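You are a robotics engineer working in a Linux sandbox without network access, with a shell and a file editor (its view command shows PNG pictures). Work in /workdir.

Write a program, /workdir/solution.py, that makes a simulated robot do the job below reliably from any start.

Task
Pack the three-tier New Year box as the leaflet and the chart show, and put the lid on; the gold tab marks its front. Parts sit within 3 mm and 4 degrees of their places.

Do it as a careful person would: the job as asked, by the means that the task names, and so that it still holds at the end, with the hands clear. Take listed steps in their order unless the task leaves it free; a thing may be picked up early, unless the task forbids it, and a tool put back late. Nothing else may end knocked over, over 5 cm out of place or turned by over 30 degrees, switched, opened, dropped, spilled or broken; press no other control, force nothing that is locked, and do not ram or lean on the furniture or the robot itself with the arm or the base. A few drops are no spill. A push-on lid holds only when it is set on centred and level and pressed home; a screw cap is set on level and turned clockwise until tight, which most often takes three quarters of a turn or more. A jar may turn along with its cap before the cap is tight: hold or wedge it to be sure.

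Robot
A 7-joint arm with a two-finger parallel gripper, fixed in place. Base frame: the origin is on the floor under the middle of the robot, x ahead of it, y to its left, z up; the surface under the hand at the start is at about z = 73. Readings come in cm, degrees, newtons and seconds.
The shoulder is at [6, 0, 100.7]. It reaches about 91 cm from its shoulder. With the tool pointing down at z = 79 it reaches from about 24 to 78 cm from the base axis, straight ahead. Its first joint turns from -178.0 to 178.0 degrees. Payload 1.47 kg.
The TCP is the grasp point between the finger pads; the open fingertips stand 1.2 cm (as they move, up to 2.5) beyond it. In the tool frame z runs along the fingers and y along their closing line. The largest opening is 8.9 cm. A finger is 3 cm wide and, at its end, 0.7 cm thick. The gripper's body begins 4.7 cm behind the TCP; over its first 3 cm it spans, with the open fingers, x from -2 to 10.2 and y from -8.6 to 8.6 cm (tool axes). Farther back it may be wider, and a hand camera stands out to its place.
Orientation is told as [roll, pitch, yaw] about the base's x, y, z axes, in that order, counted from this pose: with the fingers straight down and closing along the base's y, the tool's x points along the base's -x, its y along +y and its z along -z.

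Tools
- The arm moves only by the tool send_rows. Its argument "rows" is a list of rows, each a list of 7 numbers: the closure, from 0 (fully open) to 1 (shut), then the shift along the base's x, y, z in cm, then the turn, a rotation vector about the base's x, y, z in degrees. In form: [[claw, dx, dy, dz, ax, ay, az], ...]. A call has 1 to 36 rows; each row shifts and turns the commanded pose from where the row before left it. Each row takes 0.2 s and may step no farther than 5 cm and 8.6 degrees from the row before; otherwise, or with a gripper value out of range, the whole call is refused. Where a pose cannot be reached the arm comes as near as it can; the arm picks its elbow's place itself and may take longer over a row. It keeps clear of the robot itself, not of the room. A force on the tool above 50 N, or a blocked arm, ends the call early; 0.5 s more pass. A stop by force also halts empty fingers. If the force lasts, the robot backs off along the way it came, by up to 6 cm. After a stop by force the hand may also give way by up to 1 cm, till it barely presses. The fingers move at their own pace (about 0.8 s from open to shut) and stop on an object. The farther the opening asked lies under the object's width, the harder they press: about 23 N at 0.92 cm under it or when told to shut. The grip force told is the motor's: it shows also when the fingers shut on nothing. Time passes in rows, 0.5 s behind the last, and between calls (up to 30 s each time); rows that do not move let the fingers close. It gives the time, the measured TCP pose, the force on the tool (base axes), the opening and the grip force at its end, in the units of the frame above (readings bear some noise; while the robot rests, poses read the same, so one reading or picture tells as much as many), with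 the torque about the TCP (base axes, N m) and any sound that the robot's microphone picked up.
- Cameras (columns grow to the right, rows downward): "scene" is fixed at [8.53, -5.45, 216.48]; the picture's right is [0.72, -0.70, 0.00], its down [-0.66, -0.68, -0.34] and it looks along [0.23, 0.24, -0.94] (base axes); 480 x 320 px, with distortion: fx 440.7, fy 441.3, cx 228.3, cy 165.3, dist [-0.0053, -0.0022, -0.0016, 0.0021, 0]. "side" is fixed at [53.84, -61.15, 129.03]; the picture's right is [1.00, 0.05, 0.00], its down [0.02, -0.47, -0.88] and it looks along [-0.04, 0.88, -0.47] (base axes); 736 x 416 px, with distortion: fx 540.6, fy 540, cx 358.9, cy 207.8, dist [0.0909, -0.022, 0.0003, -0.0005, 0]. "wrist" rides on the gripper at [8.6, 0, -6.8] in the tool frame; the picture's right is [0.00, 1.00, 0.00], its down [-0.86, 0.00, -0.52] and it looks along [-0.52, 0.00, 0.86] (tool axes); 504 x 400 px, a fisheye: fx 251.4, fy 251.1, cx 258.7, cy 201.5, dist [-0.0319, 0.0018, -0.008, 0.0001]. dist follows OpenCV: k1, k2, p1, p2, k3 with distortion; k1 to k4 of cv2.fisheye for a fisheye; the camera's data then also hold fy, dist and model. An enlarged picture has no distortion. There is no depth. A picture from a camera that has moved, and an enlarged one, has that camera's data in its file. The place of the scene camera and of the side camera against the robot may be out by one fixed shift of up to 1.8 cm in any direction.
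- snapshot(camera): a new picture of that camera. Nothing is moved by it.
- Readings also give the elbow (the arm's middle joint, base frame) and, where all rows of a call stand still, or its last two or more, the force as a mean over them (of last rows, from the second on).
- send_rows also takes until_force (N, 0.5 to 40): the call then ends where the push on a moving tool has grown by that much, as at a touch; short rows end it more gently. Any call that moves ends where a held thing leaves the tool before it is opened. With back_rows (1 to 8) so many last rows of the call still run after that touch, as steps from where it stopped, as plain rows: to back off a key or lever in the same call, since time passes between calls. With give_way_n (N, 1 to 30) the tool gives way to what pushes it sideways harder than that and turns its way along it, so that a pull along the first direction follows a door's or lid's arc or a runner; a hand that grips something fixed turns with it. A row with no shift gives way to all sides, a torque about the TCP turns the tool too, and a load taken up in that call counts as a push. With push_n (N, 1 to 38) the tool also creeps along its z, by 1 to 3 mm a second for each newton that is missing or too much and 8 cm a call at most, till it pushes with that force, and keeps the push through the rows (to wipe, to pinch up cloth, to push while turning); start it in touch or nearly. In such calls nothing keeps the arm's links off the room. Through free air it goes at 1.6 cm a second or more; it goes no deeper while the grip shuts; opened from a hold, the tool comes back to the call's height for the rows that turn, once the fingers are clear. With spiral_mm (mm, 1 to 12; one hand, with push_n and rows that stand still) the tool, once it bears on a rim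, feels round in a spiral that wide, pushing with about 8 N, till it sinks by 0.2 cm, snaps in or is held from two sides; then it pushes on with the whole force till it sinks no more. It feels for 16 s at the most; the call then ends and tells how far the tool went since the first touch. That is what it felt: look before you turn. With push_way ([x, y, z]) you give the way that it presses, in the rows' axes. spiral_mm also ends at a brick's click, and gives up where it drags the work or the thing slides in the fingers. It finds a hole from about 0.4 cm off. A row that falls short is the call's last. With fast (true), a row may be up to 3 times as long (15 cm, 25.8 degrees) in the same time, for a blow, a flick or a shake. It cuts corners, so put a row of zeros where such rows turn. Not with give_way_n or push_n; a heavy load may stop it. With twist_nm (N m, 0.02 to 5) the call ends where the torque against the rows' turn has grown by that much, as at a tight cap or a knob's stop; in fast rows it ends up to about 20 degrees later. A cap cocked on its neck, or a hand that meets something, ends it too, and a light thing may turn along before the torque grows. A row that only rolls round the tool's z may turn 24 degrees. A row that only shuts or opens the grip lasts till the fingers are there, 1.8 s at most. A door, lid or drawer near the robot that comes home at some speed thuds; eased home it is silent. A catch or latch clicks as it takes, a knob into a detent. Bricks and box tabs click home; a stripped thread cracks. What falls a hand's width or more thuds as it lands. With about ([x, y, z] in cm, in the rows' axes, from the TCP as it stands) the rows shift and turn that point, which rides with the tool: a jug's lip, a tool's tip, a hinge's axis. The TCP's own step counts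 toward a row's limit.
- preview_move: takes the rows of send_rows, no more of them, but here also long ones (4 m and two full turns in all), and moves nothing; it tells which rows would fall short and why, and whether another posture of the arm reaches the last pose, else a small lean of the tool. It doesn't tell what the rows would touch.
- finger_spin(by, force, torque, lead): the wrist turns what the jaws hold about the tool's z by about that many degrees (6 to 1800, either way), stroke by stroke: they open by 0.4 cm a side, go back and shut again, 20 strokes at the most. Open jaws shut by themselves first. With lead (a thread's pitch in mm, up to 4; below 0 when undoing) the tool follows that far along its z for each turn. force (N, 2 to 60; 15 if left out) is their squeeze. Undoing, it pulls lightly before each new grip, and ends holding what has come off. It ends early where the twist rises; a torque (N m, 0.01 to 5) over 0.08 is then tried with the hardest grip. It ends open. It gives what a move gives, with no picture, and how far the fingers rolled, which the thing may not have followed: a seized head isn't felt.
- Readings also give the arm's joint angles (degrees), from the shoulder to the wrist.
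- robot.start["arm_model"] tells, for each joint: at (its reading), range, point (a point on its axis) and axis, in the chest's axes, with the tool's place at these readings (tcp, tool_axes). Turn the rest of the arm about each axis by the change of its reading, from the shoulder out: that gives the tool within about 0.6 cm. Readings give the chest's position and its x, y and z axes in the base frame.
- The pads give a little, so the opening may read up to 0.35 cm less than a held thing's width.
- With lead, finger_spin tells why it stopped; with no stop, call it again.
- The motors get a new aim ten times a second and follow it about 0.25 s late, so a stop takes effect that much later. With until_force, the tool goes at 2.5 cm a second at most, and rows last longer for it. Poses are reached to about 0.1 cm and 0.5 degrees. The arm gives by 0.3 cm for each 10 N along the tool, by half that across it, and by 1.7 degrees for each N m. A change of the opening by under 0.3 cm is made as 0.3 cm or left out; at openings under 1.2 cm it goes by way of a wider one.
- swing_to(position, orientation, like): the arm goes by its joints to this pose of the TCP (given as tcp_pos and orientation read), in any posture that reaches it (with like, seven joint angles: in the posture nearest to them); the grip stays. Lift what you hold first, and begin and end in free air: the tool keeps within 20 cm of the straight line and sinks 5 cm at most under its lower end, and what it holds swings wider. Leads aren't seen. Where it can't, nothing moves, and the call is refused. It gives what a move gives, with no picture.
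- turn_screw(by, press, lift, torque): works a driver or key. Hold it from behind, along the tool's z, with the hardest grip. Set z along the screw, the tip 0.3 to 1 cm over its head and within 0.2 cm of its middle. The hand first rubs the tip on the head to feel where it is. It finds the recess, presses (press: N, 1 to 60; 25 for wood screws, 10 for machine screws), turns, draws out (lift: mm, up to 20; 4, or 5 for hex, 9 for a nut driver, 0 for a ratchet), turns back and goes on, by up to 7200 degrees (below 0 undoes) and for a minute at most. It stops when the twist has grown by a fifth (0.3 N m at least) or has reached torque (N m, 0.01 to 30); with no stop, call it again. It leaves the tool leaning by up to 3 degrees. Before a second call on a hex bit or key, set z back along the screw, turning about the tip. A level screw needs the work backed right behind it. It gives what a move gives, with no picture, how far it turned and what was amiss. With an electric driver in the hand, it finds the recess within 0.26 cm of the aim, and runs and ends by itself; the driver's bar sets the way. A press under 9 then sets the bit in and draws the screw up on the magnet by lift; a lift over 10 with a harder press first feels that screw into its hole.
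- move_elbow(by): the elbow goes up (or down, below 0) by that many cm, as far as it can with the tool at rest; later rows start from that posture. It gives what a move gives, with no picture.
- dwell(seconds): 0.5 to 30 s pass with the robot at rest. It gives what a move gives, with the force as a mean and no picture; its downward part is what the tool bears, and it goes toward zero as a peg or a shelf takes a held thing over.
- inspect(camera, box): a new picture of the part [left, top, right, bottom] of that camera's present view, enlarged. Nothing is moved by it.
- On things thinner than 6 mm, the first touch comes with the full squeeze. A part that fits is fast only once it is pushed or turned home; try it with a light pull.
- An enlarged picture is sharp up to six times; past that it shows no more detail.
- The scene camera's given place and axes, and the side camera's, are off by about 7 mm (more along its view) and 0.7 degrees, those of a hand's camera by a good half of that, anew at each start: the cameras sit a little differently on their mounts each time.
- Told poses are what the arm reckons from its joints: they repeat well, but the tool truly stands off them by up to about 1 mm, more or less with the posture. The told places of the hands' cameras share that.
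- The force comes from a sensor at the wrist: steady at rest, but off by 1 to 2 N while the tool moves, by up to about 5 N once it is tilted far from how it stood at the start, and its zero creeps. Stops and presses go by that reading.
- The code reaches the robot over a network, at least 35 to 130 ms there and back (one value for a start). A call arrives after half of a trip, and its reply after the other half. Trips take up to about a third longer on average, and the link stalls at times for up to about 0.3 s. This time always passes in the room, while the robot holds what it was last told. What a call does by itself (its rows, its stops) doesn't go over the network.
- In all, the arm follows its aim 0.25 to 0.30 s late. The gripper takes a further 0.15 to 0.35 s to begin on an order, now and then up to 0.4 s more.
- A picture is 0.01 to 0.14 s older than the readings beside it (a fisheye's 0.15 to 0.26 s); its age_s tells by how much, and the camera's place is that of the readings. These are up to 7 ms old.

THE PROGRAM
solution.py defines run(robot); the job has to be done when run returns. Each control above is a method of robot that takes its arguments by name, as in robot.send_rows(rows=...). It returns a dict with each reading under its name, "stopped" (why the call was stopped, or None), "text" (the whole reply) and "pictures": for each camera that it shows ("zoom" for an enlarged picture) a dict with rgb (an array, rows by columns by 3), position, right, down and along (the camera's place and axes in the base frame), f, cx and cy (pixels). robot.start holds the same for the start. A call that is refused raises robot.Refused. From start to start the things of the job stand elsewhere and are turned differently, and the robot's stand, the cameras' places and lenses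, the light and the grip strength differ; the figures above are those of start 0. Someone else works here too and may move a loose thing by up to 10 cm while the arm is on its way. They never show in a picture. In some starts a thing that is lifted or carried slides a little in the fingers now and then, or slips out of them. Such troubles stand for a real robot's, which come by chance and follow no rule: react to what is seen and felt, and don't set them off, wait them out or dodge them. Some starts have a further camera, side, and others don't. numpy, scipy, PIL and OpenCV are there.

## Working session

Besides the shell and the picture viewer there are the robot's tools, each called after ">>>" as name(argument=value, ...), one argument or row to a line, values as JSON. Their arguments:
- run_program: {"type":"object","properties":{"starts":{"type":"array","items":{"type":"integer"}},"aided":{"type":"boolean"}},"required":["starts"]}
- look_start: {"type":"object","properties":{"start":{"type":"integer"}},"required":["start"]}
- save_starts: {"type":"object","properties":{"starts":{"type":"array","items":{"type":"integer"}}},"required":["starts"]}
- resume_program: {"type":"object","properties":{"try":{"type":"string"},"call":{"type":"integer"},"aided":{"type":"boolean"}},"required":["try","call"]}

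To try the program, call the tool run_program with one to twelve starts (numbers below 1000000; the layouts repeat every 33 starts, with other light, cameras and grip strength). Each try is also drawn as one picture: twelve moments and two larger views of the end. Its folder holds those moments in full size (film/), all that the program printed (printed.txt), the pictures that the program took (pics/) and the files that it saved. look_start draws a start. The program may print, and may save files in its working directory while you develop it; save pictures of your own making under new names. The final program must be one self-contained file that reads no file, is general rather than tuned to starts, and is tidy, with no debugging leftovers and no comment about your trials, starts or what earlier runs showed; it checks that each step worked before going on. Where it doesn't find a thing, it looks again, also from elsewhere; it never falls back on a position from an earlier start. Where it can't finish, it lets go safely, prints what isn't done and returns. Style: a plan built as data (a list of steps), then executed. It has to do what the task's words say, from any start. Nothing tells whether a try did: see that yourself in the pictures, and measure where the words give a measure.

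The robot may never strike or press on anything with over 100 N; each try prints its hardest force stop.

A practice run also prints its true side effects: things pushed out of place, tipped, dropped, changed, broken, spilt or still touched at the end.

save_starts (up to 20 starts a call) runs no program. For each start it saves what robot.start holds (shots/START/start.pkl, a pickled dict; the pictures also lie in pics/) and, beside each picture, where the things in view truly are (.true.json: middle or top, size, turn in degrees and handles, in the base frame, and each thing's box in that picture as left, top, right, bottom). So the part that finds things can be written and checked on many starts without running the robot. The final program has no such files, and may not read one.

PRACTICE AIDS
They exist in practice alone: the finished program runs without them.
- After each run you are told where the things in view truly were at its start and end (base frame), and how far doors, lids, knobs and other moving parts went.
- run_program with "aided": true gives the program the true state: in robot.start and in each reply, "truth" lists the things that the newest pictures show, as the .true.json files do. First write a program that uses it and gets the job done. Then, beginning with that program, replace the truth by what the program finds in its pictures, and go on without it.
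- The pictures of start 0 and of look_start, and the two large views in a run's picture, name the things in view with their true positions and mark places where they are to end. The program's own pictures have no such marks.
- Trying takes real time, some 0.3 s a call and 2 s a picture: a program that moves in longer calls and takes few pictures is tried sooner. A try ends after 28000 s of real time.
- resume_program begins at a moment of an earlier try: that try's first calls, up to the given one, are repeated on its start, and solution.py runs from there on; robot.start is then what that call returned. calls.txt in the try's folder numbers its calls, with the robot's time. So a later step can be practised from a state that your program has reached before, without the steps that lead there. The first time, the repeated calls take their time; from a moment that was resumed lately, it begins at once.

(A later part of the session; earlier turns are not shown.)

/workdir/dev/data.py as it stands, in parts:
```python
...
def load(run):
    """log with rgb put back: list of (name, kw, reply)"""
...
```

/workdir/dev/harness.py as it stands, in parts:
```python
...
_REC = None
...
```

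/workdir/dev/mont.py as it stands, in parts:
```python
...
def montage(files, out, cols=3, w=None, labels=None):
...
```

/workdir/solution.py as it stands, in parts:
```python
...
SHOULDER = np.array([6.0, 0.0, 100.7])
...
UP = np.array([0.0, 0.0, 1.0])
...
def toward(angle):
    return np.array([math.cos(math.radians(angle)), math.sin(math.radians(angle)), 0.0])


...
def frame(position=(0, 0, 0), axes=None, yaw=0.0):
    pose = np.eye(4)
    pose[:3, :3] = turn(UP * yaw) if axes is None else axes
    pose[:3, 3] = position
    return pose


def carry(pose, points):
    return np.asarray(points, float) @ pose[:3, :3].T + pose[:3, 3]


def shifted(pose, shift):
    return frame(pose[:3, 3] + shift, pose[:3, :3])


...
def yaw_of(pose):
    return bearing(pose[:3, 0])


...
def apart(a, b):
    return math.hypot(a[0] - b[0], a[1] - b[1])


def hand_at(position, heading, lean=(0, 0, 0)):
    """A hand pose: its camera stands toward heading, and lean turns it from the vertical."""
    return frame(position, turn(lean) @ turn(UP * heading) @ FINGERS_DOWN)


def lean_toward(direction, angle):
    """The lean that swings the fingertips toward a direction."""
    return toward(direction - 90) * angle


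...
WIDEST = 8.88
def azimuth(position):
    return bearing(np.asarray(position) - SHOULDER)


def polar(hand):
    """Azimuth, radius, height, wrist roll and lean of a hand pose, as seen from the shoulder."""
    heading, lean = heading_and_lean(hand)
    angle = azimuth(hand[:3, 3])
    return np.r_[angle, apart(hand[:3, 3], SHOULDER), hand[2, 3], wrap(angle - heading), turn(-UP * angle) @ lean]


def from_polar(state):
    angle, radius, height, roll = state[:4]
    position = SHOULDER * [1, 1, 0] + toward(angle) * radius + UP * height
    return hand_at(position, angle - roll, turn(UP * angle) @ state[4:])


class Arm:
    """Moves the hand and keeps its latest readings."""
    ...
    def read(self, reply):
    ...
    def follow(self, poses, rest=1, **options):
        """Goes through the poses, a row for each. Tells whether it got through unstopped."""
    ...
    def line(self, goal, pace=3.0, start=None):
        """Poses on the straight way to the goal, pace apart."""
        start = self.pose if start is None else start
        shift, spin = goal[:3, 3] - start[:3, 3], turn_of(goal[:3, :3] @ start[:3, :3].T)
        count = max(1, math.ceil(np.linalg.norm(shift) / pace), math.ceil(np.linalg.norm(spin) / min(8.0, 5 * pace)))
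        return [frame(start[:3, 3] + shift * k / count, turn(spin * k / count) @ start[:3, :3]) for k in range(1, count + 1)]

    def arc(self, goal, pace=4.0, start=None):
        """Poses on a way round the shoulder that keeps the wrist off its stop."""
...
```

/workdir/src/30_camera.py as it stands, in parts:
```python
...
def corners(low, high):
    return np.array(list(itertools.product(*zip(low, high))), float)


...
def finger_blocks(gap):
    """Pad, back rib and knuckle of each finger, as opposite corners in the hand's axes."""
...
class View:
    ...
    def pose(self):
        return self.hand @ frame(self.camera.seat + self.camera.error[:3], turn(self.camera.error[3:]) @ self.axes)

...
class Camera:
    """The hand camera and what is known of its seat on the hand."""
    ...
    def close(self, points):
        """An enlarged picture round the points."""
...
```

View /workdir/view/m.png

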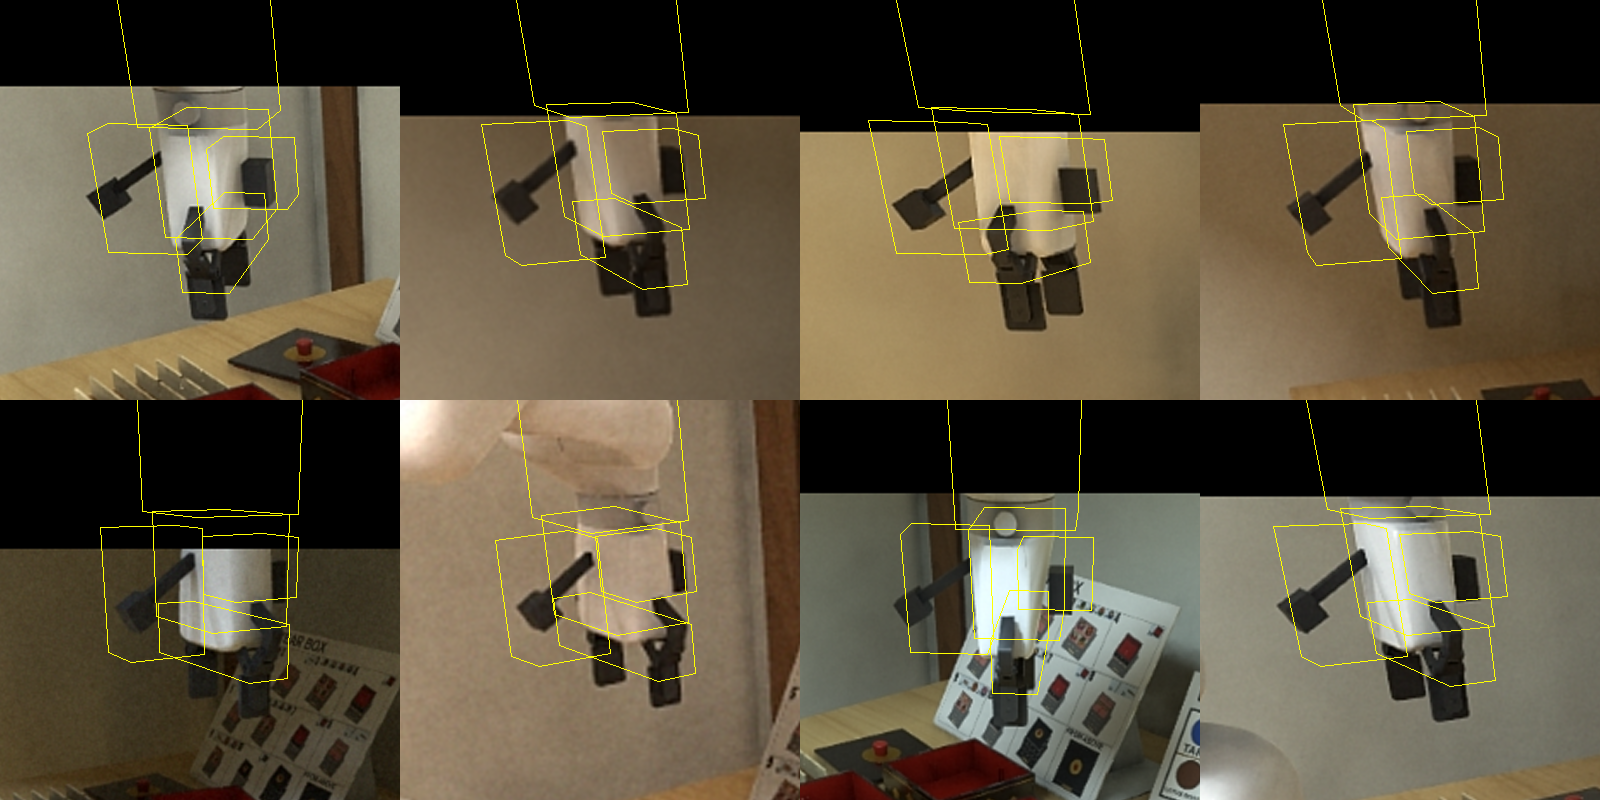

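```bash
cd /workdir; cat > src/50_room.py <<'EOF'
# ---------------------------------------------------------------- room for the hand

HAND_BLOCKS = [((-3.8, -5.5, -16.0), (3.8, 5.5, -6.5)),
               ((7.0, -1.8, -10.5), (11.5, 1.8, -5.6)),
               ((3.0, -1.0, -14.0), (8.0, 1.0, -8.5)),
               ((-6.5, -3.0, -14.0), (0.0, 3.0, -9.0)),
               ((-5.0, -5.0, -30.0), (5.0, 5.0, -16.0))]


def hand_blocks(gap):
    return finger_blocks(gap) + HAND_BLOCKS


def skin(blocks, spacing=0.6):
    """Points all over the faces of some blocks."""
    points = []
    for low, high in blocks:
        grid = np.stack(np.meshgrid(*[np.linspace(a, b, 2 + int(abs(b - a) / spacing)) for a, b in zip(low, high)]), -1)
        outer = np.ones(grid.shape[:3], bool)
        outer[1:-1, 1:-1, 1:-1] = False
        points.append(grid[outer])
    return np.concatenate(points)


def clearance(pose, blocks, points):
    """The least distance from blocks that stand at a pose to some points, below 0 where they overlap."""
    local = ((points - pose[:3, 3]) @ pose[:3, :3]).astype(np.float32)
    least = 10.0
    for low, high in blocks:
        beyond = np.abs(local - np.add(low, high).astype(np.float32) / 2) - np.abs(np.subtract(high, low)).astype(np.float32) / 2
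        beyond = beyond[beyond.max(1) < least]
        if len(beyond):
            least = min(least, float((np.linalg.norm(np.maximum(beyond, 0), axis=1) + np.minimum(beyond.max(1), 0)).min()))
    return least


def reachable(hand, spare=0.8):
    """Whether the arm gets to a hand pose with some stretch and wrist roll to spare."""
    angle, radius, _, roll = polar(hand)[:4]
    along = hand[:3, 2]
    outward = toward(angle) - along * (toward(angle) @ along)
    wrist = hand[:3, 3] - 24.7 * along - 7.6 * outward / np.linalg.norm(outward)
    return 13.0 < np.linalg.norm(wrist - SHOULDER) < 64.9 - spare and radius > 20.0 and abs(roll) < 150
EOF
cat > dev/exp_phys.py <<'EOF'
def run(robot):
    arm = Arm(robot); cam = Camera(robot, arm)
    known = {}
    def note(r):
        for t in r.get("truth") or []:
            same = [k for k, v in known.items() if v["name"] == t["name"]]
            if not same or (("divider" in t["name"] or t["name"] == "lacquer tier") and r is robot.start): known[len(known)] = t
            else:
                k = min(same, key=lambda k: np.linalg.norm(np.subtract(known[k]["centre"], t["centre"])))
                if held[0] in same and np.linalg.norm(np.subtract(known[k]["centre"], t["centre"])) > 0.15: k = held[0]
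                if k != held[0] and np.linalg.norm(np.subtract(known[k]["centre"], t["centre"])) > 0.15: print("   MOVED", t["name"], known[k]["centre"], "->", t["centre"], t["yaw"], t["tilt"], "call", len(_REC.log))
                known[k] = t
    held = [None]; note(robot.start)
    def snap(tag, k=None):
        r = robot.snapshot(camera="wrist"); note(r)
        if k is not None:
            t = known[k]; print(f"  [{len(_REC.log)-1}] {tag} {t['name']} c {t['centre']} yaw {t['yaw']} tilt {t['tilt']} inhand {np.round(carry(np.linalg.inv(arm.pose), t['centre']), 1)} gap {arm.gap} F {arm.force} M {arm.moment}")
    def gap(g):
        arm.claw = float(np.clip(1 - g / WIDEST, 0, 1)); arm.read(robot.send_rows(rows=[[arm.claw, 0, 0, 0, 0, 0, 0]]))
    def up_to(z):
        if arm.pose[2, 3] < z: return arm.follow(arm.line(shifted(arm.pose, UP * (z - arm.pose[2, 3])), 2.0))
        return True
    def over(goal, z):
        return up_to(z) and arm.follow(arm.arc(shifted(goal, UP * (z - goal[2, 3]))), rest=2)
    def obstacles(skip):
        P = []
        for k, t in known.items():
            if k != skip: P.append(carry(frame(t["centre"], yaw=t["yaw"]), skin([(-np.array(t["size"]) / 2, np.array(t["size"]) / 2)], 1.0)))
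        return np.concatenate(P)
    mid = from_polar(np.r_[azimuth(arm.pose[:3, 3]), 45, 105, 0, 0, 0, 0])
    o = Rotation.from_matrix(mid[:3, :3] @ np.diag([-1.0, 1, -1])).as_euler("xyz", degrees=True)
    arm.read(robot.swing_to(position=list(map(float, mid[:3, 3])), orientation=list(map(float, o)), like=[azimuth(mid[:3, 3]), 0, 0, 105, 0, 75, 0]))
    B = [k for k, t in known.items() if "footed" in t["name"]][0]
    def box(): t = known[B]; return frame(np.r_[t["centre"][:2], 80.0] - toward(t["yaw"] - 90) * 0.4, yaw=t["yaw"])
    top = 80.0
    def carry_job(k, grips, opening, goal_of, z, tag):
        t = known[k]; P = obstacles(k)
        G = [g for g in grips() if reachable(g)]
        if not G: print("unreachable", t["name"]); return False
        g = max(G, key=lambda g: min(clearance(g, hand_blocks(opening), P), 1.5) - abs(abs(polar(g)[3]) - (90 if "cup" in tag else 0)) / 200)
        over(g, z + 3); gap(opening); snap("hover", k)
        G = [h for h in grips() if reachable(h)]
        if not G: return False
        g = min(G, key=lambda h: np.linalg.norm(h - g))
        size = np.array(known[k]["size"]) / 2 + 1.2
        body = lambda: carry(frame(known[k]["centre"], yaw=known[k]["yaw"]), corners(-size, size))
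        over(g, arm.pose[2, 3]); cam.close(body())
        arm.follow(arm.line(shifted(g, UP * 5)), rest=2); cam.close(body())
        if not arm.follow(arm.line(g, 1.0), until_force=8): up_to(z); return False
        held[0] = k; gap(0); snap("gripped", k)
        ok = up_to(z); snap("lifted", k); cam.close(body())
        goal = goal_of(g)
        ok = ok and over(goal, z); snap("carried", k)
        if tag == "divider": goal = g; ok = ok and over(g, z); snap("back", k)
        if ok:
            ok = arm.follow(arm.line(shifted(goal, UP * 1.5), 1.5), until_force=8); snap("low", k); cam.close(body())
            arm.follow(arm.line(shifted(goal, -UP * 0.3), 0.2), until_force=3); snap("down", k)
        gap(opening if tag != "cup" else 5.0); up_to(z); snap("released", k); held[0] = None
        return ok
    for k in [k for k, t in known.items() if "divider" in t["name"]][::2]:
        grips = lambda: [hand_at(np.add(known[k]["centre"], (0, 0, 1.8 + 2.5 - 1.4)), known[k]["yaw"] + a) for a in (0, 180)]
        carry_job(k, grips, 1.5, lambda g: frame(box()[:3, 3], g[:3, :3]), 88, "divider")
    cups = [k for k, t in known.items() if "cup" in t["name"] and t["tilt"] < 2 and apart(t["centre"], SHOULDER) < 69]
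    for k, (x, y) in zip(cups, [(1, 1), (-1, 1), (1, -1), (-1, -1)]):
        grips = lambda: [hand_at(np.add(known[k]["centre"], (0, 0, 0.75 + 2.25 - 1.6)), a) for a in range(0, 360, 15)]
        def goal_of(g):
            b = box(); H = [hand_at(carry(b, (3.75 * x, 3.75 * y, -2.4 + 0.65)), yaw_of(b) + 45 + 90 * q) for q in range(4)]
            return min(H, key=lambda h: abs(polar(h)[3]))
        carry_job(k, grips, 7.0, goal_of, 88, "cup")
    for k in [k for k, t in known.items() if t["name"] == "lacquer tier"] + [k for k, t in known.items() if "lid" in t["name"]]:
        lid = "lid" in known[k]["name"]
        own = lambda: frame(np.r_[known[k]["centre"][:2], 74.15 if lid else 78.8], yaw=known[k]["yaw"])
        if lid:
            az = azimuth(known[k]["centre"])
            grips = lambda: [hand_at(own()[:3, 3] + UP * 3.05 - toward(az) * 2.5 * math.sin(math.radians(a)) * 0.5, az, lean_toward(az, a)) for a in ([0] if apart(known[k]["centre"], SHOULDER) < 71 else [18])]
        else: grips = lambda: [own() @ frame(yaw=90 * q) @ hand_at((0, 7.55, 0), a) for q in range(4) for a in (0, 180)]
        def goal_of(g, o=[None]):
            H = [shifted(box(), UP * (top - 80 + (0.75 if lid else 5.4))) @ frame(yaw=90 * q) @ np.linalg.inv(start_pose) @ g for q in range(4)]
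            return min([h for h in H if reachable(h)] or H, key=lambda h: abs(polar(h)[3]))
        over(frame(own()[:3, 3] - toward(azimuth(known[k]["centre"])) * 10, arm.pose[:3, :3]), top + 12); snap("peek", k); start_pose = own()
        if carry_job(k, grips, 4.0 if lid else 2.0, goal_of, top + 10, "lid" if lid else "tier"): top += 5.4
EOF
cat > dev/build.sh <<'EOF'
#!/bin/bash
# usage: build.sh [extra files]; always appends the harness
cd /workdir; (for f in src/*.py "$@"; do cat $f; echo; echo; done; cat dev/harness.py) > solution.py; python3 -m py_compile solution.py
EOF
chmod +x dev/build.sh; dev/build.sh dev/exp_phys.py
```

```text
(no output)
```

>>> run_program(
  starts=[1,4],
  aided=true,
)

```text
start 1: the program ran to its end; ended at 308 s after 261 calls; force stops 0; side effects: none; picture: runs/013_start1/film.png
truly, at the start (base frame, cm): footed bottom tier middle [51.4, 0.7, 76.5], turned -86.0 degrees; lacquer tier middle [41.7, 20.9, 75.9], turned -80.0 degrees; lacquer tier middle [63.7, 23.5, 75.9], turned 167.0 degrees; lacquer lid middle [62.1, 49.1, 74.6], turned 116.0 degrees; long divider middle [48.9, 41.6, 75.6], turned -90.0 degrees; long divider middle [45.9, 41.6, 75.6], turned -90.0 degrees; long divider middle [42.9, 41.6, 75.6], turned -90.0 degrees; long divider middle [39.9, 41.6, 75.6], turned -90.0 degrees; long divider middle [36.9, 41.5, 75.6], turned -90.0 degrees; short divider middle [33.9, 41.7, 75.6], turned -90.0 degrees; taro cup middle [36.4, -36.7, 74.8], turned 2.0 degrees; carrot cup middle [73.3, -23.3, 74.8], turned 3.0 degrees; lotus root cup middle [52.1, -15.6, 75.8], turned 16.0 degrees; kelp roll cup middle [60.4, -43.8, 75.8], turned 40.0 degrees; black bean cup middle [34.1, -17.4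, 74.8], turned 35.0 degrees; chestnut cup middle [36.5, -1.6, 74.8], turned 79.0 degrees
truly, at the end (base frame, cm): footed bottom tier middle [51.4, 0.7, 76.5], turned -86.0 degrees; lacquer tier middle [51.8, 0.8, 82.3], turned -86.0 degrees; lacquer tier middle [51.8, 1.0, 87.8], turned -176.0 degrees; lacquer lid middle [51.8, 0.8, 91.7], turned 94.0 degrees; long divider middle [48.9, 41.5, 75.6], turned -89.0 degrees; long divider middle [45.9, 41.6, 75.6], turned -90.0 degrees; long divider middle [42.9, 41.5, 75.6], turned -90.0 degrees; long divider middle [39.9, 41.6, 75.6], turned -90.0 degrees; long divider middle [36.9, 41.4, 75.6], turned -90.0 degrees; short divider middle [33.9, 41.7, 75.6], turned -90.0 degrees; taro cup middle [55.9, -2.8, 76.9], turned -84.0 degrees; carrot cup middle [73.3, -23.3, 74.8], turned 3.0 degrees; lotus root cup middle [55.3, 4.6, 76.9], turned -10.0 degrees; kelp roll cup middle [60.4, -43.8, 75.8], turned 40.0 degrees; black bean cup middle [48.4, -3.3, 76.9], turned -66.0 degrees; chestnut cup middle [47.8, 4.2, 76.9], turned 113.0 degrees

start 4: the program ran to its end; ended at 295 s after 253 calls; force stops 0; side effects: none; picture: runs/013_start4/film.png
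truly, at the start (base frame, cm): footed bottom tier middle [55.0, 5.7, 76.5], turned -88.0 degrees; lacquer tier middle [40.9, 25.7, 75.9], turned -5.0 degrees; lacquer tier middle [62.7, 25.5, 75.9], turned -11.0 degrees; lacquer lid middle [62.9, 48.9, 74.6], turned -84.0 degrees; long divider middle [49.9, 43.4, 75.6], turned -88.0 degrees; long divider middle [46.9, 43.3, 75.6], turned -88.0 degrees; long divider middle [43.9, 43.2, 75.6], turned -88.0 degrees; long divider middle [40.9, 43.1, 75.6], turned -88.0 degrees; long divider middle [37.9, 43.0, 75.6], turned -88.0 degrees; short divider middle [34.9, 43.1, 75.6], turned -88.0 degrees; taro cup middle [63.1, -33.9, 75.8], turned -42.0 degrees; carrot cup middle [38.9, 0.0, 74.8], turned -22.0 degrees; lotus root cup middle [51.2, -16.0, 75.8], turned 82.0 degrees; kelp roll cup middle [35.3, -34.4, 74.8], turned -100.0 degrees; black bean cup middle [51.1, -7.7, 75.8], turned -6.0 degrees; chestnut cup middle [69.7, 4.6, 74.8], turned 109.0 degrees
truly, at the end (base frame, cm): footed bottom tier middle [55.0, 5.7, 76.5], turned -88.0 degrees; lacquer tier middle [38.1, 19.4, 76.2], turned -2.0 degrees; lacquer tier middle [55.5, 6.0, 82.6], turned 2.0 degrees; lacquer lid middle [55.4, 5.8, 86.5], turned -88.0 degrees; long divider middle [49.9, 43.4, 75.6], turned -88.0 degrees; long divider middle [46.9, 43.3, 75.6], turned -88.0 degrees; long divider middle [43.9, 43.2, 75.6], turned -88.0 degrees; long divider middle [40.9, 43.1, 75.6], turned -88.0 degrees; long divider middle [37.9, 43.1, 75.6], turned -88.0 degrees; short divider middle [34.9, 43.1, 75.6], turned -88.0 degrees; taro cup middle [59.3, 2.1, 76.9], turned -55.0 degrees; carrot cup middle [59.0, 9.6, 76.9], turned 55.0 degrees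; lotus root cup middle [51.8, 1.9, 76.9], turned 55.0 degrees; kelp roll cup middle [51.6, 9.4, 76.9], turned -99.0 degrees; black bean cup middle [51.1, -7.7, 75.8], turned -6.0 degrees; chestnut cup middle [69.7, 4.6, 74.8], turned 109.0 degrees
```

```bash
cd /workdir; grep -v '^$' runs/013_start1/printed.txt | cut -c1-200 | sed -n '1,8p;25,42p;55,200p'; echo ======; grep -v '^$' runs/013_start4/printed.txt | cut -c1-220 | tail -32
```

```text
  [4] hover long divider c [48.9, 41.6, 75.6] yaw -90.0 tilt 0 inhand [ 0.1  0.1 15.4] gap 1.51 F [-0.1  0.4  0.2] M [-0.06 -0.02 -0.01]
  [11] gripped long divider c [49.0, 41.6, 75.6] yaw -90.0 tilt 0 inhand [-0.   0.   2.9] gap 0.41 F [-0.1  0.2  0.1] M [-0.01  0.    0.  ]
  [13] lifted long divider c [49.0, 41.6, 85.2] yaw -90.0 tilt 0 inhand [-0.   0.1  2.9] gap 0.41 F [ 0.   0.1 -0.1] M [0. 0. 0.]
  [16] carried long divider c [51.8, 0.6, 85.0] yaw -90.0 tilt 1 inhand [-0.   0.   2.9] gap 0.41 F [-0.1 -0.2  0.2] M [ 0.03 -0.02 -0.01]
  [19] back long divider c [48.9, 41.6, 85.0] yaw -90.0 tilt 0 inhand [-0.   0.   2.9] gap 0.41 F [-0.2  0.4  0. ] M [-0.05 -0.03 -0.01]
  [21] low long divider c [48.9, 41.6, 77.1] yaw -90.0 tilt 0 inhand [ 0.  -0.   2.9] gap 0.41 F [-0.4  0.   0. ] M [ 0.   -0.06  0.  ]
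   [23] send_rows stopped: stopped in row 6: the force on the tool changed by as much as was asked; the commanded pose now lies on the row's line, as far along as the tool got at [48.94, 41.63, 79.5] 
  [24] down long divider c [49.0, 41.6, 76.6] yaw -90.0 tilt 0 inhand [-0.   0.1  2.9] gap 0.41 F [0.1 0.5 0.3] M [-0.05 -0.03  0.  ]
   [77] send_rows stopped: stopped in row 10: the force on the tool changed by as much as was asked; the commanded pose now lies on the row's line, as far along as the tool got at [36.93, 41.45, 78.51
  [78] down long divider c [37.0, 41.4, 75.6] yaw -90.0 tilt 180 inhand [-0.   0.1  2.9] gap 0.41 F [-0.7  0.2  1. ] M [-0.02 -0.08  0.  ]
  [81] released long divider c [36.9, 41.4, 75.6] yaw -90.0 tilt 180 inhand [-0.1 -0.  12.5] gap 1.49 F [-0.3  0.4 -0.1] M [-0.04 -0.05  0.  ]
  [85] hover taro cup c [36.4, -36.7, 74.8] yaw 2.0 tilt 0 inhand [-0.   0.  16.1] gap 6.97 F [-0.3  0.1 -0.2] M [ 0.   -0.05  0.  ]
  [92] gripped taro cup c [36.4, -36.7, 74.9] yaw 2.0 tilt 0 inhand [-0.1 -0.   1.3] gap 4.59 F [-0.1  0.2  0.4] M [-0.04 -0.03 -0.01]
  [94] lifted taro cup c [36.4, -36.7, 86.6] yaw 2.0 tilt 0 inhand [-0.1 -0.   1.4] gap 4.59 F [-0.4  0.2 -0.5] M [-0.02 -0.06 -0.01]
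  [98] carried taro cup c [55.8, -2.8, 86.8] yaw -84.0 tilt 0 inhand [0.1 0.  1.3] gap 4.59 F [-0.3 -0.1 -0.3] M [ 0.03 -0.04 -0.02]
  [100] low taro cup c [55.8, -2.8, 78.4] yaw -84.0 tilt 0 inhand [-0.   0.   1.3] gap 4.59 F [-0.3  0.4 -0.4] M [-0.05 -0.05  0.  ]
   [102] send_rows stopped: stopped in row 9: the force on the tool changed by as much as was asked; the commanded pose now lies on the row's line, as far along as the tool got at [55.88, -2.78, 78.34
  [103] down taro cup c [55.9, -2.8, 77.0] yaw -84.0 tilt 0 inhand [0.  0.  1.3] gap 4.59 F [-0.1  0.5  0.4] M [-0.06 -0.01  0.  ]
  [106] released taro cup c [55.9, -2.8, 76.9] yaw -84.0 tilt 0 inhand [ 0.1  0.  11.1] gap 4.97 F [-0.1  0.5  0.1] M [-0.06 -0.01  0.  ]
  [110] hover lotus root cup c [52.1, -15.6, 75.8] yaw 16.0 tilt 0 inhand [-0.1 -0.  15.1] gap 6.97 F [0.2 0.5 0. ] M [-0.06  0.04  0.  ]
  [117] gripped lotus root cup c [52.1, -15.6, 75.8] yaw 16.0 tilt 0 inhand [-0.1  0.1  1.4] gap 4.56 F [-0.2  0.3  0.6] M [-0.03  0.02  0.  ]
  [119] lifted lotus root cup c [52.1, -15.6, 86.7] yaw 16.0 tilt 0 inhand [-0.   0.   1.3] gap 4.56 F [ 0.   0.4 -0.7] M [-0.05  0.01 -0.01]
  [123] carried lotus root cup c [55.3, 4.7, 86.6] yaw -10.0 tilt 1 inhand [-0.1  0.1  1.3] gap 4.56 F [-0.1  0.2 -0.3] M [-0.03 -0.01  0.  ]
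  [125] low lotus root cup c [55.3, 4.6, 78.5] yaw -10.0 tilt 1 inhand [-0.1  0.1  1.3] gap 4.56 F [-0.4  0.5 -0.3] M [-0.06 -0.05 -0.01]
   [127] send_rows stopped: stopped in row 10: the force on the tool changed by as much as was asked; the commanded pose now lies on the row's line, as far along as the tool got at [55.33, 4.66, 78.27
  [128] down lotus root cup c [55.3, 4.6, 77.0] yaw -10.0 tilt 0 inhand [-0.1  0.   1.3] gap 4.56 F [-0.1  0.6  0.6] M [-0.07 -0.01  0.  ]
  [171] carried chestnut cup c [47.8, 4.1, 86.7] yaw 113.0 tilt 0 inhand [-0.1 -0.   1.3] gap 4.59 F [-0.1  0.7 -0.3] M [-0.09 -0.01  0.  ]
  [173] low chestnut cup c [47.8, 4.2, 78.4] yaw 113.0 tilt 0 inhand [0.  0.  1.3] gap 4.59 F [-0.1  0.4  0.1] M [-0.04  0.   -0.01]
   [175] send_rows stopped: stopped in row 9: the force on the tool changed by as much as was asked; the commanded pose now lies on the row's line, as far along as the tool got at [47.83, 4.28, 78.28]
  [176] down chestnut cup c [47.8, 4.2, 77.0] yaw 113.0 tilt 0 inhand [-0.1  0.   1.3] gap 4.59 F [0.1 0.5 0.1] M [-0.06 -0.03 -0.01]
  [179] released chestnut cup c [47.8, 4.2, 76.9] yaw 113.0 tilt 0 inhand [ 0.1  0.  11.1] gap 4.97 F [-0.2  0.7  0.1] M [-0.1  -0.04  0.  ]
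  [182] peek lacquer tier c [41.7, 20.9, 75.9] yaw -80.0 tilt 0 inhand [ 9.6  3.3 16. ] gap 4.97 F [0.  0.8 0.7] M [-0.1   0.   -0.01]
  [186] hover lacquer tier c [41.7, 20.9, 75.9] yaw -80.0 tilt 0 inhand [-0.1  7.6 17.1] gap 1.97 F [-0.4  0.4  0.4] M [-0.05 -0.07 -0.01]
  [193] gripped lacquer tier c [41.7, 21.1, 75.9] yaw -80.0 tilt 0 inhand [-0.   7.4  2.9] gap 0.89 F [-0.5  0.   0.5] M [-0.06 -0.22 -0.09]
  [195] lifted lacquer tier c [41.7, 21.5, 85.5] yaw -80.0 tilt 13 inhand [0.  7.  4.5] gap 0.97 F [-0.5  0.4 -1.5] M [ 0.09 -0.06 -0.01]
  [198] carried lacquer tier c [51.7, 1.2, 85.5] yaw -86.0 tilt 12 inhand [-0.1  7.1  4.6] gap 0.97 F [-0.2  0.5 -1.5] M [ 0.08 -0.01  0.  ]
  [200] low lacquer tier c [51.8, 1.0, 83.1] yaw -86.0 tilt 6 inhand [0.  7.3 3.8] gap 0.92 F [-0.5  0.6 -0.5] M [-0.02 -0.11  0.01]
   [202] send_rows stopped: stopped in row 7: the force on the tool changed by as much as was asked; the commanded pose now lies on the row's line, as far along as the tool got at [51.29, 8.2, 85.82] 
  [203] down lacquer tier c [51.8, 0.9, 82.6] yaw -86.0 tilt 2 inhand [0.  7.3 3.2] gap 0.92 F [-0.1 -1.7 -0.5] M [-0.01 -0.05 -0.06]
  [206] released lacquer tier c [51.8, 0.8, 82.3] yaw -86.0 tilt 0 inhand [0.  7.4 7.8] gap 1.97 F [-0.3  0.5  0.1] M [-0.05 -0.04 -0.01]
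  [209] peek lacquer tier c [63.7, 23.5, 75.9] yaw 167.0 tilt 0 inhand [ 9.5 -3.  21.4] gap 1.97 F [-0.6  0.4  0.5] M [-0.05 -0.09 -0.01]
  [213] hover lacquer tier c [63.7, 23.5, 75.9] yaw 167.0 tilt 0 inhand [-0.1  7.7 22.4] gap 1.97 F [-0.4  0.4  0.5] M [-0.04 -0.06 -0.01]
  [220] gripped lacquer tier c [63.7, 23.7, 75.9] yaw 167.0 tilt 0 inhand [-0.1  7.3  2.9] gap 0.89 F [-0.7 -0.1  0.4] M [-0.05 -0.12 -0.01]
  [222] lifted lacquer tier c [63.8, 24.0, 90.8] yaw 167.0 tilt 12 inhand [0.  7.  4.5] gap 0.97 F [-0.8  0.1 -1.7] M [ 0.11 -0.13 -0.01]
  [226] carried lacquer tier c [51.7, 1.2, 90.8] yaw -176.0 tilt 12 inhand [0.  7.1 4.6] gap 0.97 F [-0.3  0.3 -1.8] M [ 0.1  -0.03  0.  ]
  [228] low lacquer tier c [51.8, 1.1, 88.4] yaw -176.0 tilt 6 inhand [0.  7.2 3.8] gap 0.92 F [-0.6  0.4 -0.8] M [ 0.02 -0.08 -0.01]
   [230] send_rows stopped: stopped in row 8: the force on the tool changed by as much as was asked; the commanded pose now lies on the row's line, as far along as the tool got at [51.28, 8.27, 91.14]
  [231] down lacquer tier c [51.8, 1.0, 87.8] yaw -176.0 tilt 2 inhand [0.  7.3 3.4] gap 0.92 F [-1.4  0.6  1.2] M [-0.06 -0.07 -0.01]
  [234] released lacquer tier c [51.8, 1.0, 87.8] yaw -176.0 tilt 2 inhand [0.  7.3 7.6] gap 1.97 F [-0.3  0.4  0.2] M [-0.06 -0.04 -0.01]
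  [237] peek lacquer lid c [62.1, 49.1, 74.6] yaw 116.0 tilt 0 inhand [ 7.9 -6.2 28.2] gap 1.97 F [-0.5  0.3  0.2] M [-0.03 -0.08 -0.01]
  [241] hover lacquer lid c [62.1, 49.1, 74.6] yaw 116.0 tilt 0 inhand [-8.7 -0.1 27.9] gap 3.97 F [-0.5  0.5  0.2] M [-0.07 -0.07 -0.03]
  [248] gripped lacquer lid c [62.1, 49.1, 74.6] yaw 116.0 tilt 0 inhand [-0.5  0.1  2.5] gap 2.27 F [-0.4  0.5  0.2] M [-0.08 -0.08 -0.09]
  [250] lifted lacquer lid c [62.1, 49.1, 98.3] yaw 116.0 tilt 0 inhand [-0.5  0.1  2.5] gap 2.27 F [-1.1  0.2 -1.4] M [-0.03 -0.15 -0.04]
  [253] carried lacquer lid c [51.8, 0.7, 98.3] yaw 95.0 tilt 0 inhand [-0.5 -0.   2.5] gap 2.27 F [-0.8  0.4 -1.5] M [-0.05 -0.1  -0.03]
  [255] low lacquer lid c [51.7, 0.7, 93.6] yaw 94.0 tilt 0 inhand [-0.5  0.   2.5] gap 2.27 F [-0.6  0.2 -1. ] M [-0.03 -0.05 -0.02]
   [257] send_rows stopped: stopped in row 11: the force on the tool changed by as much as was asked; the commanded pose now lies on the row's line, as far along as the tool got at [51.48, 0.59, 94.56
  [258] down lacquer lid c [51.8, 0.7, 92.0] yaw 95.0 tilt 1 inhand [-0.5  0.   2.5] gap 2.27 F [-1.1  0.4  0.4] M [ 0.02 -0.08 -0.06]
  [261] released lacquer lid c [51.8, 0.8, 91.7] yaw 94.0 tilt 2 inhand [-2.5 -0.1  8.8] gap 4.0 F [-0.4  0.   0.4] M [ 0.01 -0.04 -0.01]
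real time 281 s, cpu 3 s, 262 calls
======
  [168] lifted kelp roll cup c [35.4, -34.4, 86.8] yaw -100.0 tilt 0 inhand [0.  0.  1.3] gap 4.53 F [-0.4 -0.3 -0.8] M [ 0.04 -0.07  0.  ]
  [171] carried kelp roll cup c [51.5, 9.4, 86.1] yaw -99.0 tilt 0 inhand [ 0.1 -0.   1.9] gap 4.53 F [-0.3  0.  -0.8] M [ 0.   -0.05  0.  ]
  [173] low kelp roll cup c [51.5, 9.3, 77.8] yaw -99.0 tilt 0 inhand [-0.   0.1  1.9] gap 4.53 F [-0.4 -0.1 -0.7] M [ 0.01 -0.06  0.  ]
   [175] send_rows stopped: stopped in row 6: the force on the tool changed by as much as was asked; the commanded pose now lies on the row's line, as far along as the tool got at [51.57, 9.32, 78.82] F [0.2, -0.1, -0.4]
  [176] down kelp roll cup c [51.6, 9.4, 76.9] yaw -99.0 tilt 0 inhand [ 0.1 -0.   1.9] gap 4.53 F [ 0.2 -0.1 -0.4] M [0.03 0.   0.01]
  [179] released kelp roll cup c [51.6, 9.4, 76.9] yaw -99.0 tilt 0 inhand [ 0.1 -0.1 11.1] gap 5.04 F [-0.3  0.1 -0.7] M [-0.02 -0.05  0.  ]
  [182] peek lacquer tier c [40.9, 25.7, 75.9] yaw -5.0 tilt 0 inhand [ 9.9  1.7 15.9] gap 5.04 F [ 0.1  0.3 -0.9] M [-0.04  0.    0.  ]
  [186] hover lacquer tier c [40.9, 25.7, 75.9] yaw -5.0 tilt 0 inhand [-0.  -7.5 17.1] gap 2.04 F [ 0.  -0.4 -0.4] M [0.06 0.   0.  ]
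  [193] gripped lacquer tier c [40.9, 25.6, 75.9] yaw -5.0 tilt 0 inhand [ 0.  -7.4  3. ] gap 0.87 F [-0.3 -0.1  1.2] M [0.05 0.17 0.03]
   [194] send_rows stopped: stopped in row 7: the held thing left the tool; the commanded pose is now the measured one at [40.27, 18.16, 90.05] F [-0.2, -0.1, -0.7] M [0.02, -0.04, 0.0]
  [195] lifted lacquer tier c [38.1, 19.4, 76.2] yaw -2.0 tilt 3 inhand [-2.3 -1.  13.8] gap 0.0 F [-0.2 -0.1 -0.7] M [ 0.02 -0.04  0.  ]
  [197] carried lacquer tier c [38.1, 19.4, 76.2] yaw -2.0 tilt 3 inhand [-2.3 -1.  13.8] gap 0.0 F [-0.2 -0.1 -0.7] M [ 0.02 -0.04  0.  ]
  [199] released lacquer tier c [38.1, 19.4, 76.2] yaw -2.0 tilt 3 inhand [-2.3 -1.  13.8] gap 2.01 F [-0.3 -0.2 -0.7] M [ 0.03 -0.06  0.  ]
  [202] peek lacquer tier c [62.7, 25.5, 75.9] yaw -11.0 tilt 0 inhand [ 8.7 -4.8 16.1] gap 2.01 F [ 0.  -0.1 -0.4] M [ 0.02 -0.01  0.  ]
  [206] hover lacquer tier c [62.7, 25.5, 75.9] yaw -11.0 tilt 0 inhand [-0.   7.5 17. ] gap 2.01 F [ 0.4 -0.3 -0.6] M [0.05 0.05 0.  ]
  [213] gripped lacquer tier c [62.8, 25.8, 75.9] yaw -11.0 tilt 0 inhand [0.1 7.2 3. ] gap 0.87 F [ 0.5  0.  -0.2] M [-0.03  0.04  0.  ]
  [215] lifted lacquer tier c [62.8, 26.1, 85.4] yaw -11.0 tilt 12 inhand [-0.   6.9  4.7] gap 0.87 F [ 0.1 -0.6 -2.6] M [ 0.22 -0.01  0.  ]
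  [218] carried lacquer tier c [55.4, 6.3, 85.3] yaw 2.0 tilt 12 inhand [0.  7.  4.7] gap 0.87 F [-0.2 -0.3 -2.1] M [ 0.17 -0.04  0.  ]
  [220] low lacquer tier c [55.4, 6.1, 83.0] yaw 2.0 tilt 5 inhand [0.  7.2 3.9] gap 0.87 F [-0.2  0.  -0.6] M [ 0.01 -0.14  0.04]
   [222] send_rows stopped: stopped in row 6: the force on the tool changed by as much as was asked; the commanded pose now lies on the row's line, as far along as the tool got at [55.09, 13.26, 86.19] F [-0.7, -0.3, -0.
  [223] down lacquer tier c [55.5, 6.0, 82.6] yaw 2.0 tilt 3 inhand [0.1 7.3 3.6] gap 0.87 F [-0.7 -0.3 -0.7] M [ 0.01 -0.16 -0.03]
  [226] released lacquer tier c [55.5, 6.0, 82.6] yaw 2.0 tilt 2 inhand [0.  7.3 7.4] gap 2.01 F [-0.1 -0.2 -0.5] M [ 0.02 -0.03  0.  ]
  [229] peek lacquer lid c [62.9, 48.9, 74.6] yaw -84.0 tilt 0 inhand [ 7.8 -6.2 22.8] gap 2.01 F [-0.2  0.1 -0.2] M [-0.02 -0.04  0.  ]
  [233] hover lacquer lid c [62.9, 48.9, 74.6] yaw -84.0 tilt 0 inhand [-6.9  0.2 22.8] gap 3.99 F [ 0.   0.2 -0.1] M [-0.03 -0.02 -0.01]
  [240] gripped lacquer lid c [62.8, 49.0, 74.6] yaw -84.0 tilt 0 inhand [-0.4 -0.1  2.6] gap 2.31 F [-0.6 -0.5  0.4] M [0.06 0.02 0.01]
  [242] lifted lacquer lid c [62.8, 48.9, 92.9] yaw -84.0 tilt 0 inhand [-0.5 -0.   2.6] gap 2.31 F [-0.2 -0.3 -1.5] M [ 0.03 -0.02  0.  ]
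  [245] carried lacquer lid c [55.4, 5.7, 92.6] yaw -88.0 tilt 1 inhand [-0.5 -0.   2.7] gap 2.31 F [-0.2 -0.2 -1.6] M [ 0.02 -0.04  0.  ]
  [247] low lacquer lid c [55.3, 5.7, 87.9] yaw -88.0 tilt 1 inhand [-0.6 -0.   2.8] gap 2.31 F [-0.2 -0.2 -1.9] M [ 0.02 -0.04  0.01]
   [249] send_rows stopped: stopped in row 9: the force on the tool changed by as much as was asked; the commanded pose now lies on the row's line, as far along as the tool got at [55.12, 5.52, 89.49] F [0.0, 0.2, -1.8] 
  [250] down lacquer lid c [55.4, 5.8, 86.8] yaw -88.0 tilt 1 inhand [-0.5 -0.   2.7] gap 2.31 F [ 0.   0.2 -1.8] M [-0.04 -0.01 -0.01]
  [253] released lacquer lid c [55.4, 5.8, 86.5] yaw -88.0 tilt 2 inhand [-2.4 -0.   8.6] gap 3.99 F [-0.1  0.  -0.5] M [ 0.02 -0.04  0.  ]
real time 266 s, cpu 3 s, 254 calls
```

```bash
cd /workdir/dev; cat > show.py <<'EOF'
import sys; from data import *; from mont import montage
run=glob.glob(f'/workdir/runs/{sys.argv[1]}*')[0]; L=load(run); cols=int(sys.argv[2]); w=int(sys.argv[3])
ks=[]
for a in sys.argv[4:]:
    if '-' in a: lo,hi=map(int,a.split('-')); ks+=list(range(lo,min(hi+1,len(L))))
    else: ks.append(int(a))
ks=[k for k in ks if L[k][0] in('snapshot','inspect')]
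montage([list(L[k][2]['pictures'].values())[0]['file'] for k in ks],'/workdir/view/m.png',cols,w,ks)
EOF
python3 show.py 013_start1 5 320 4-16 85-103 193-200 245-256
```

```text
(no output)
```

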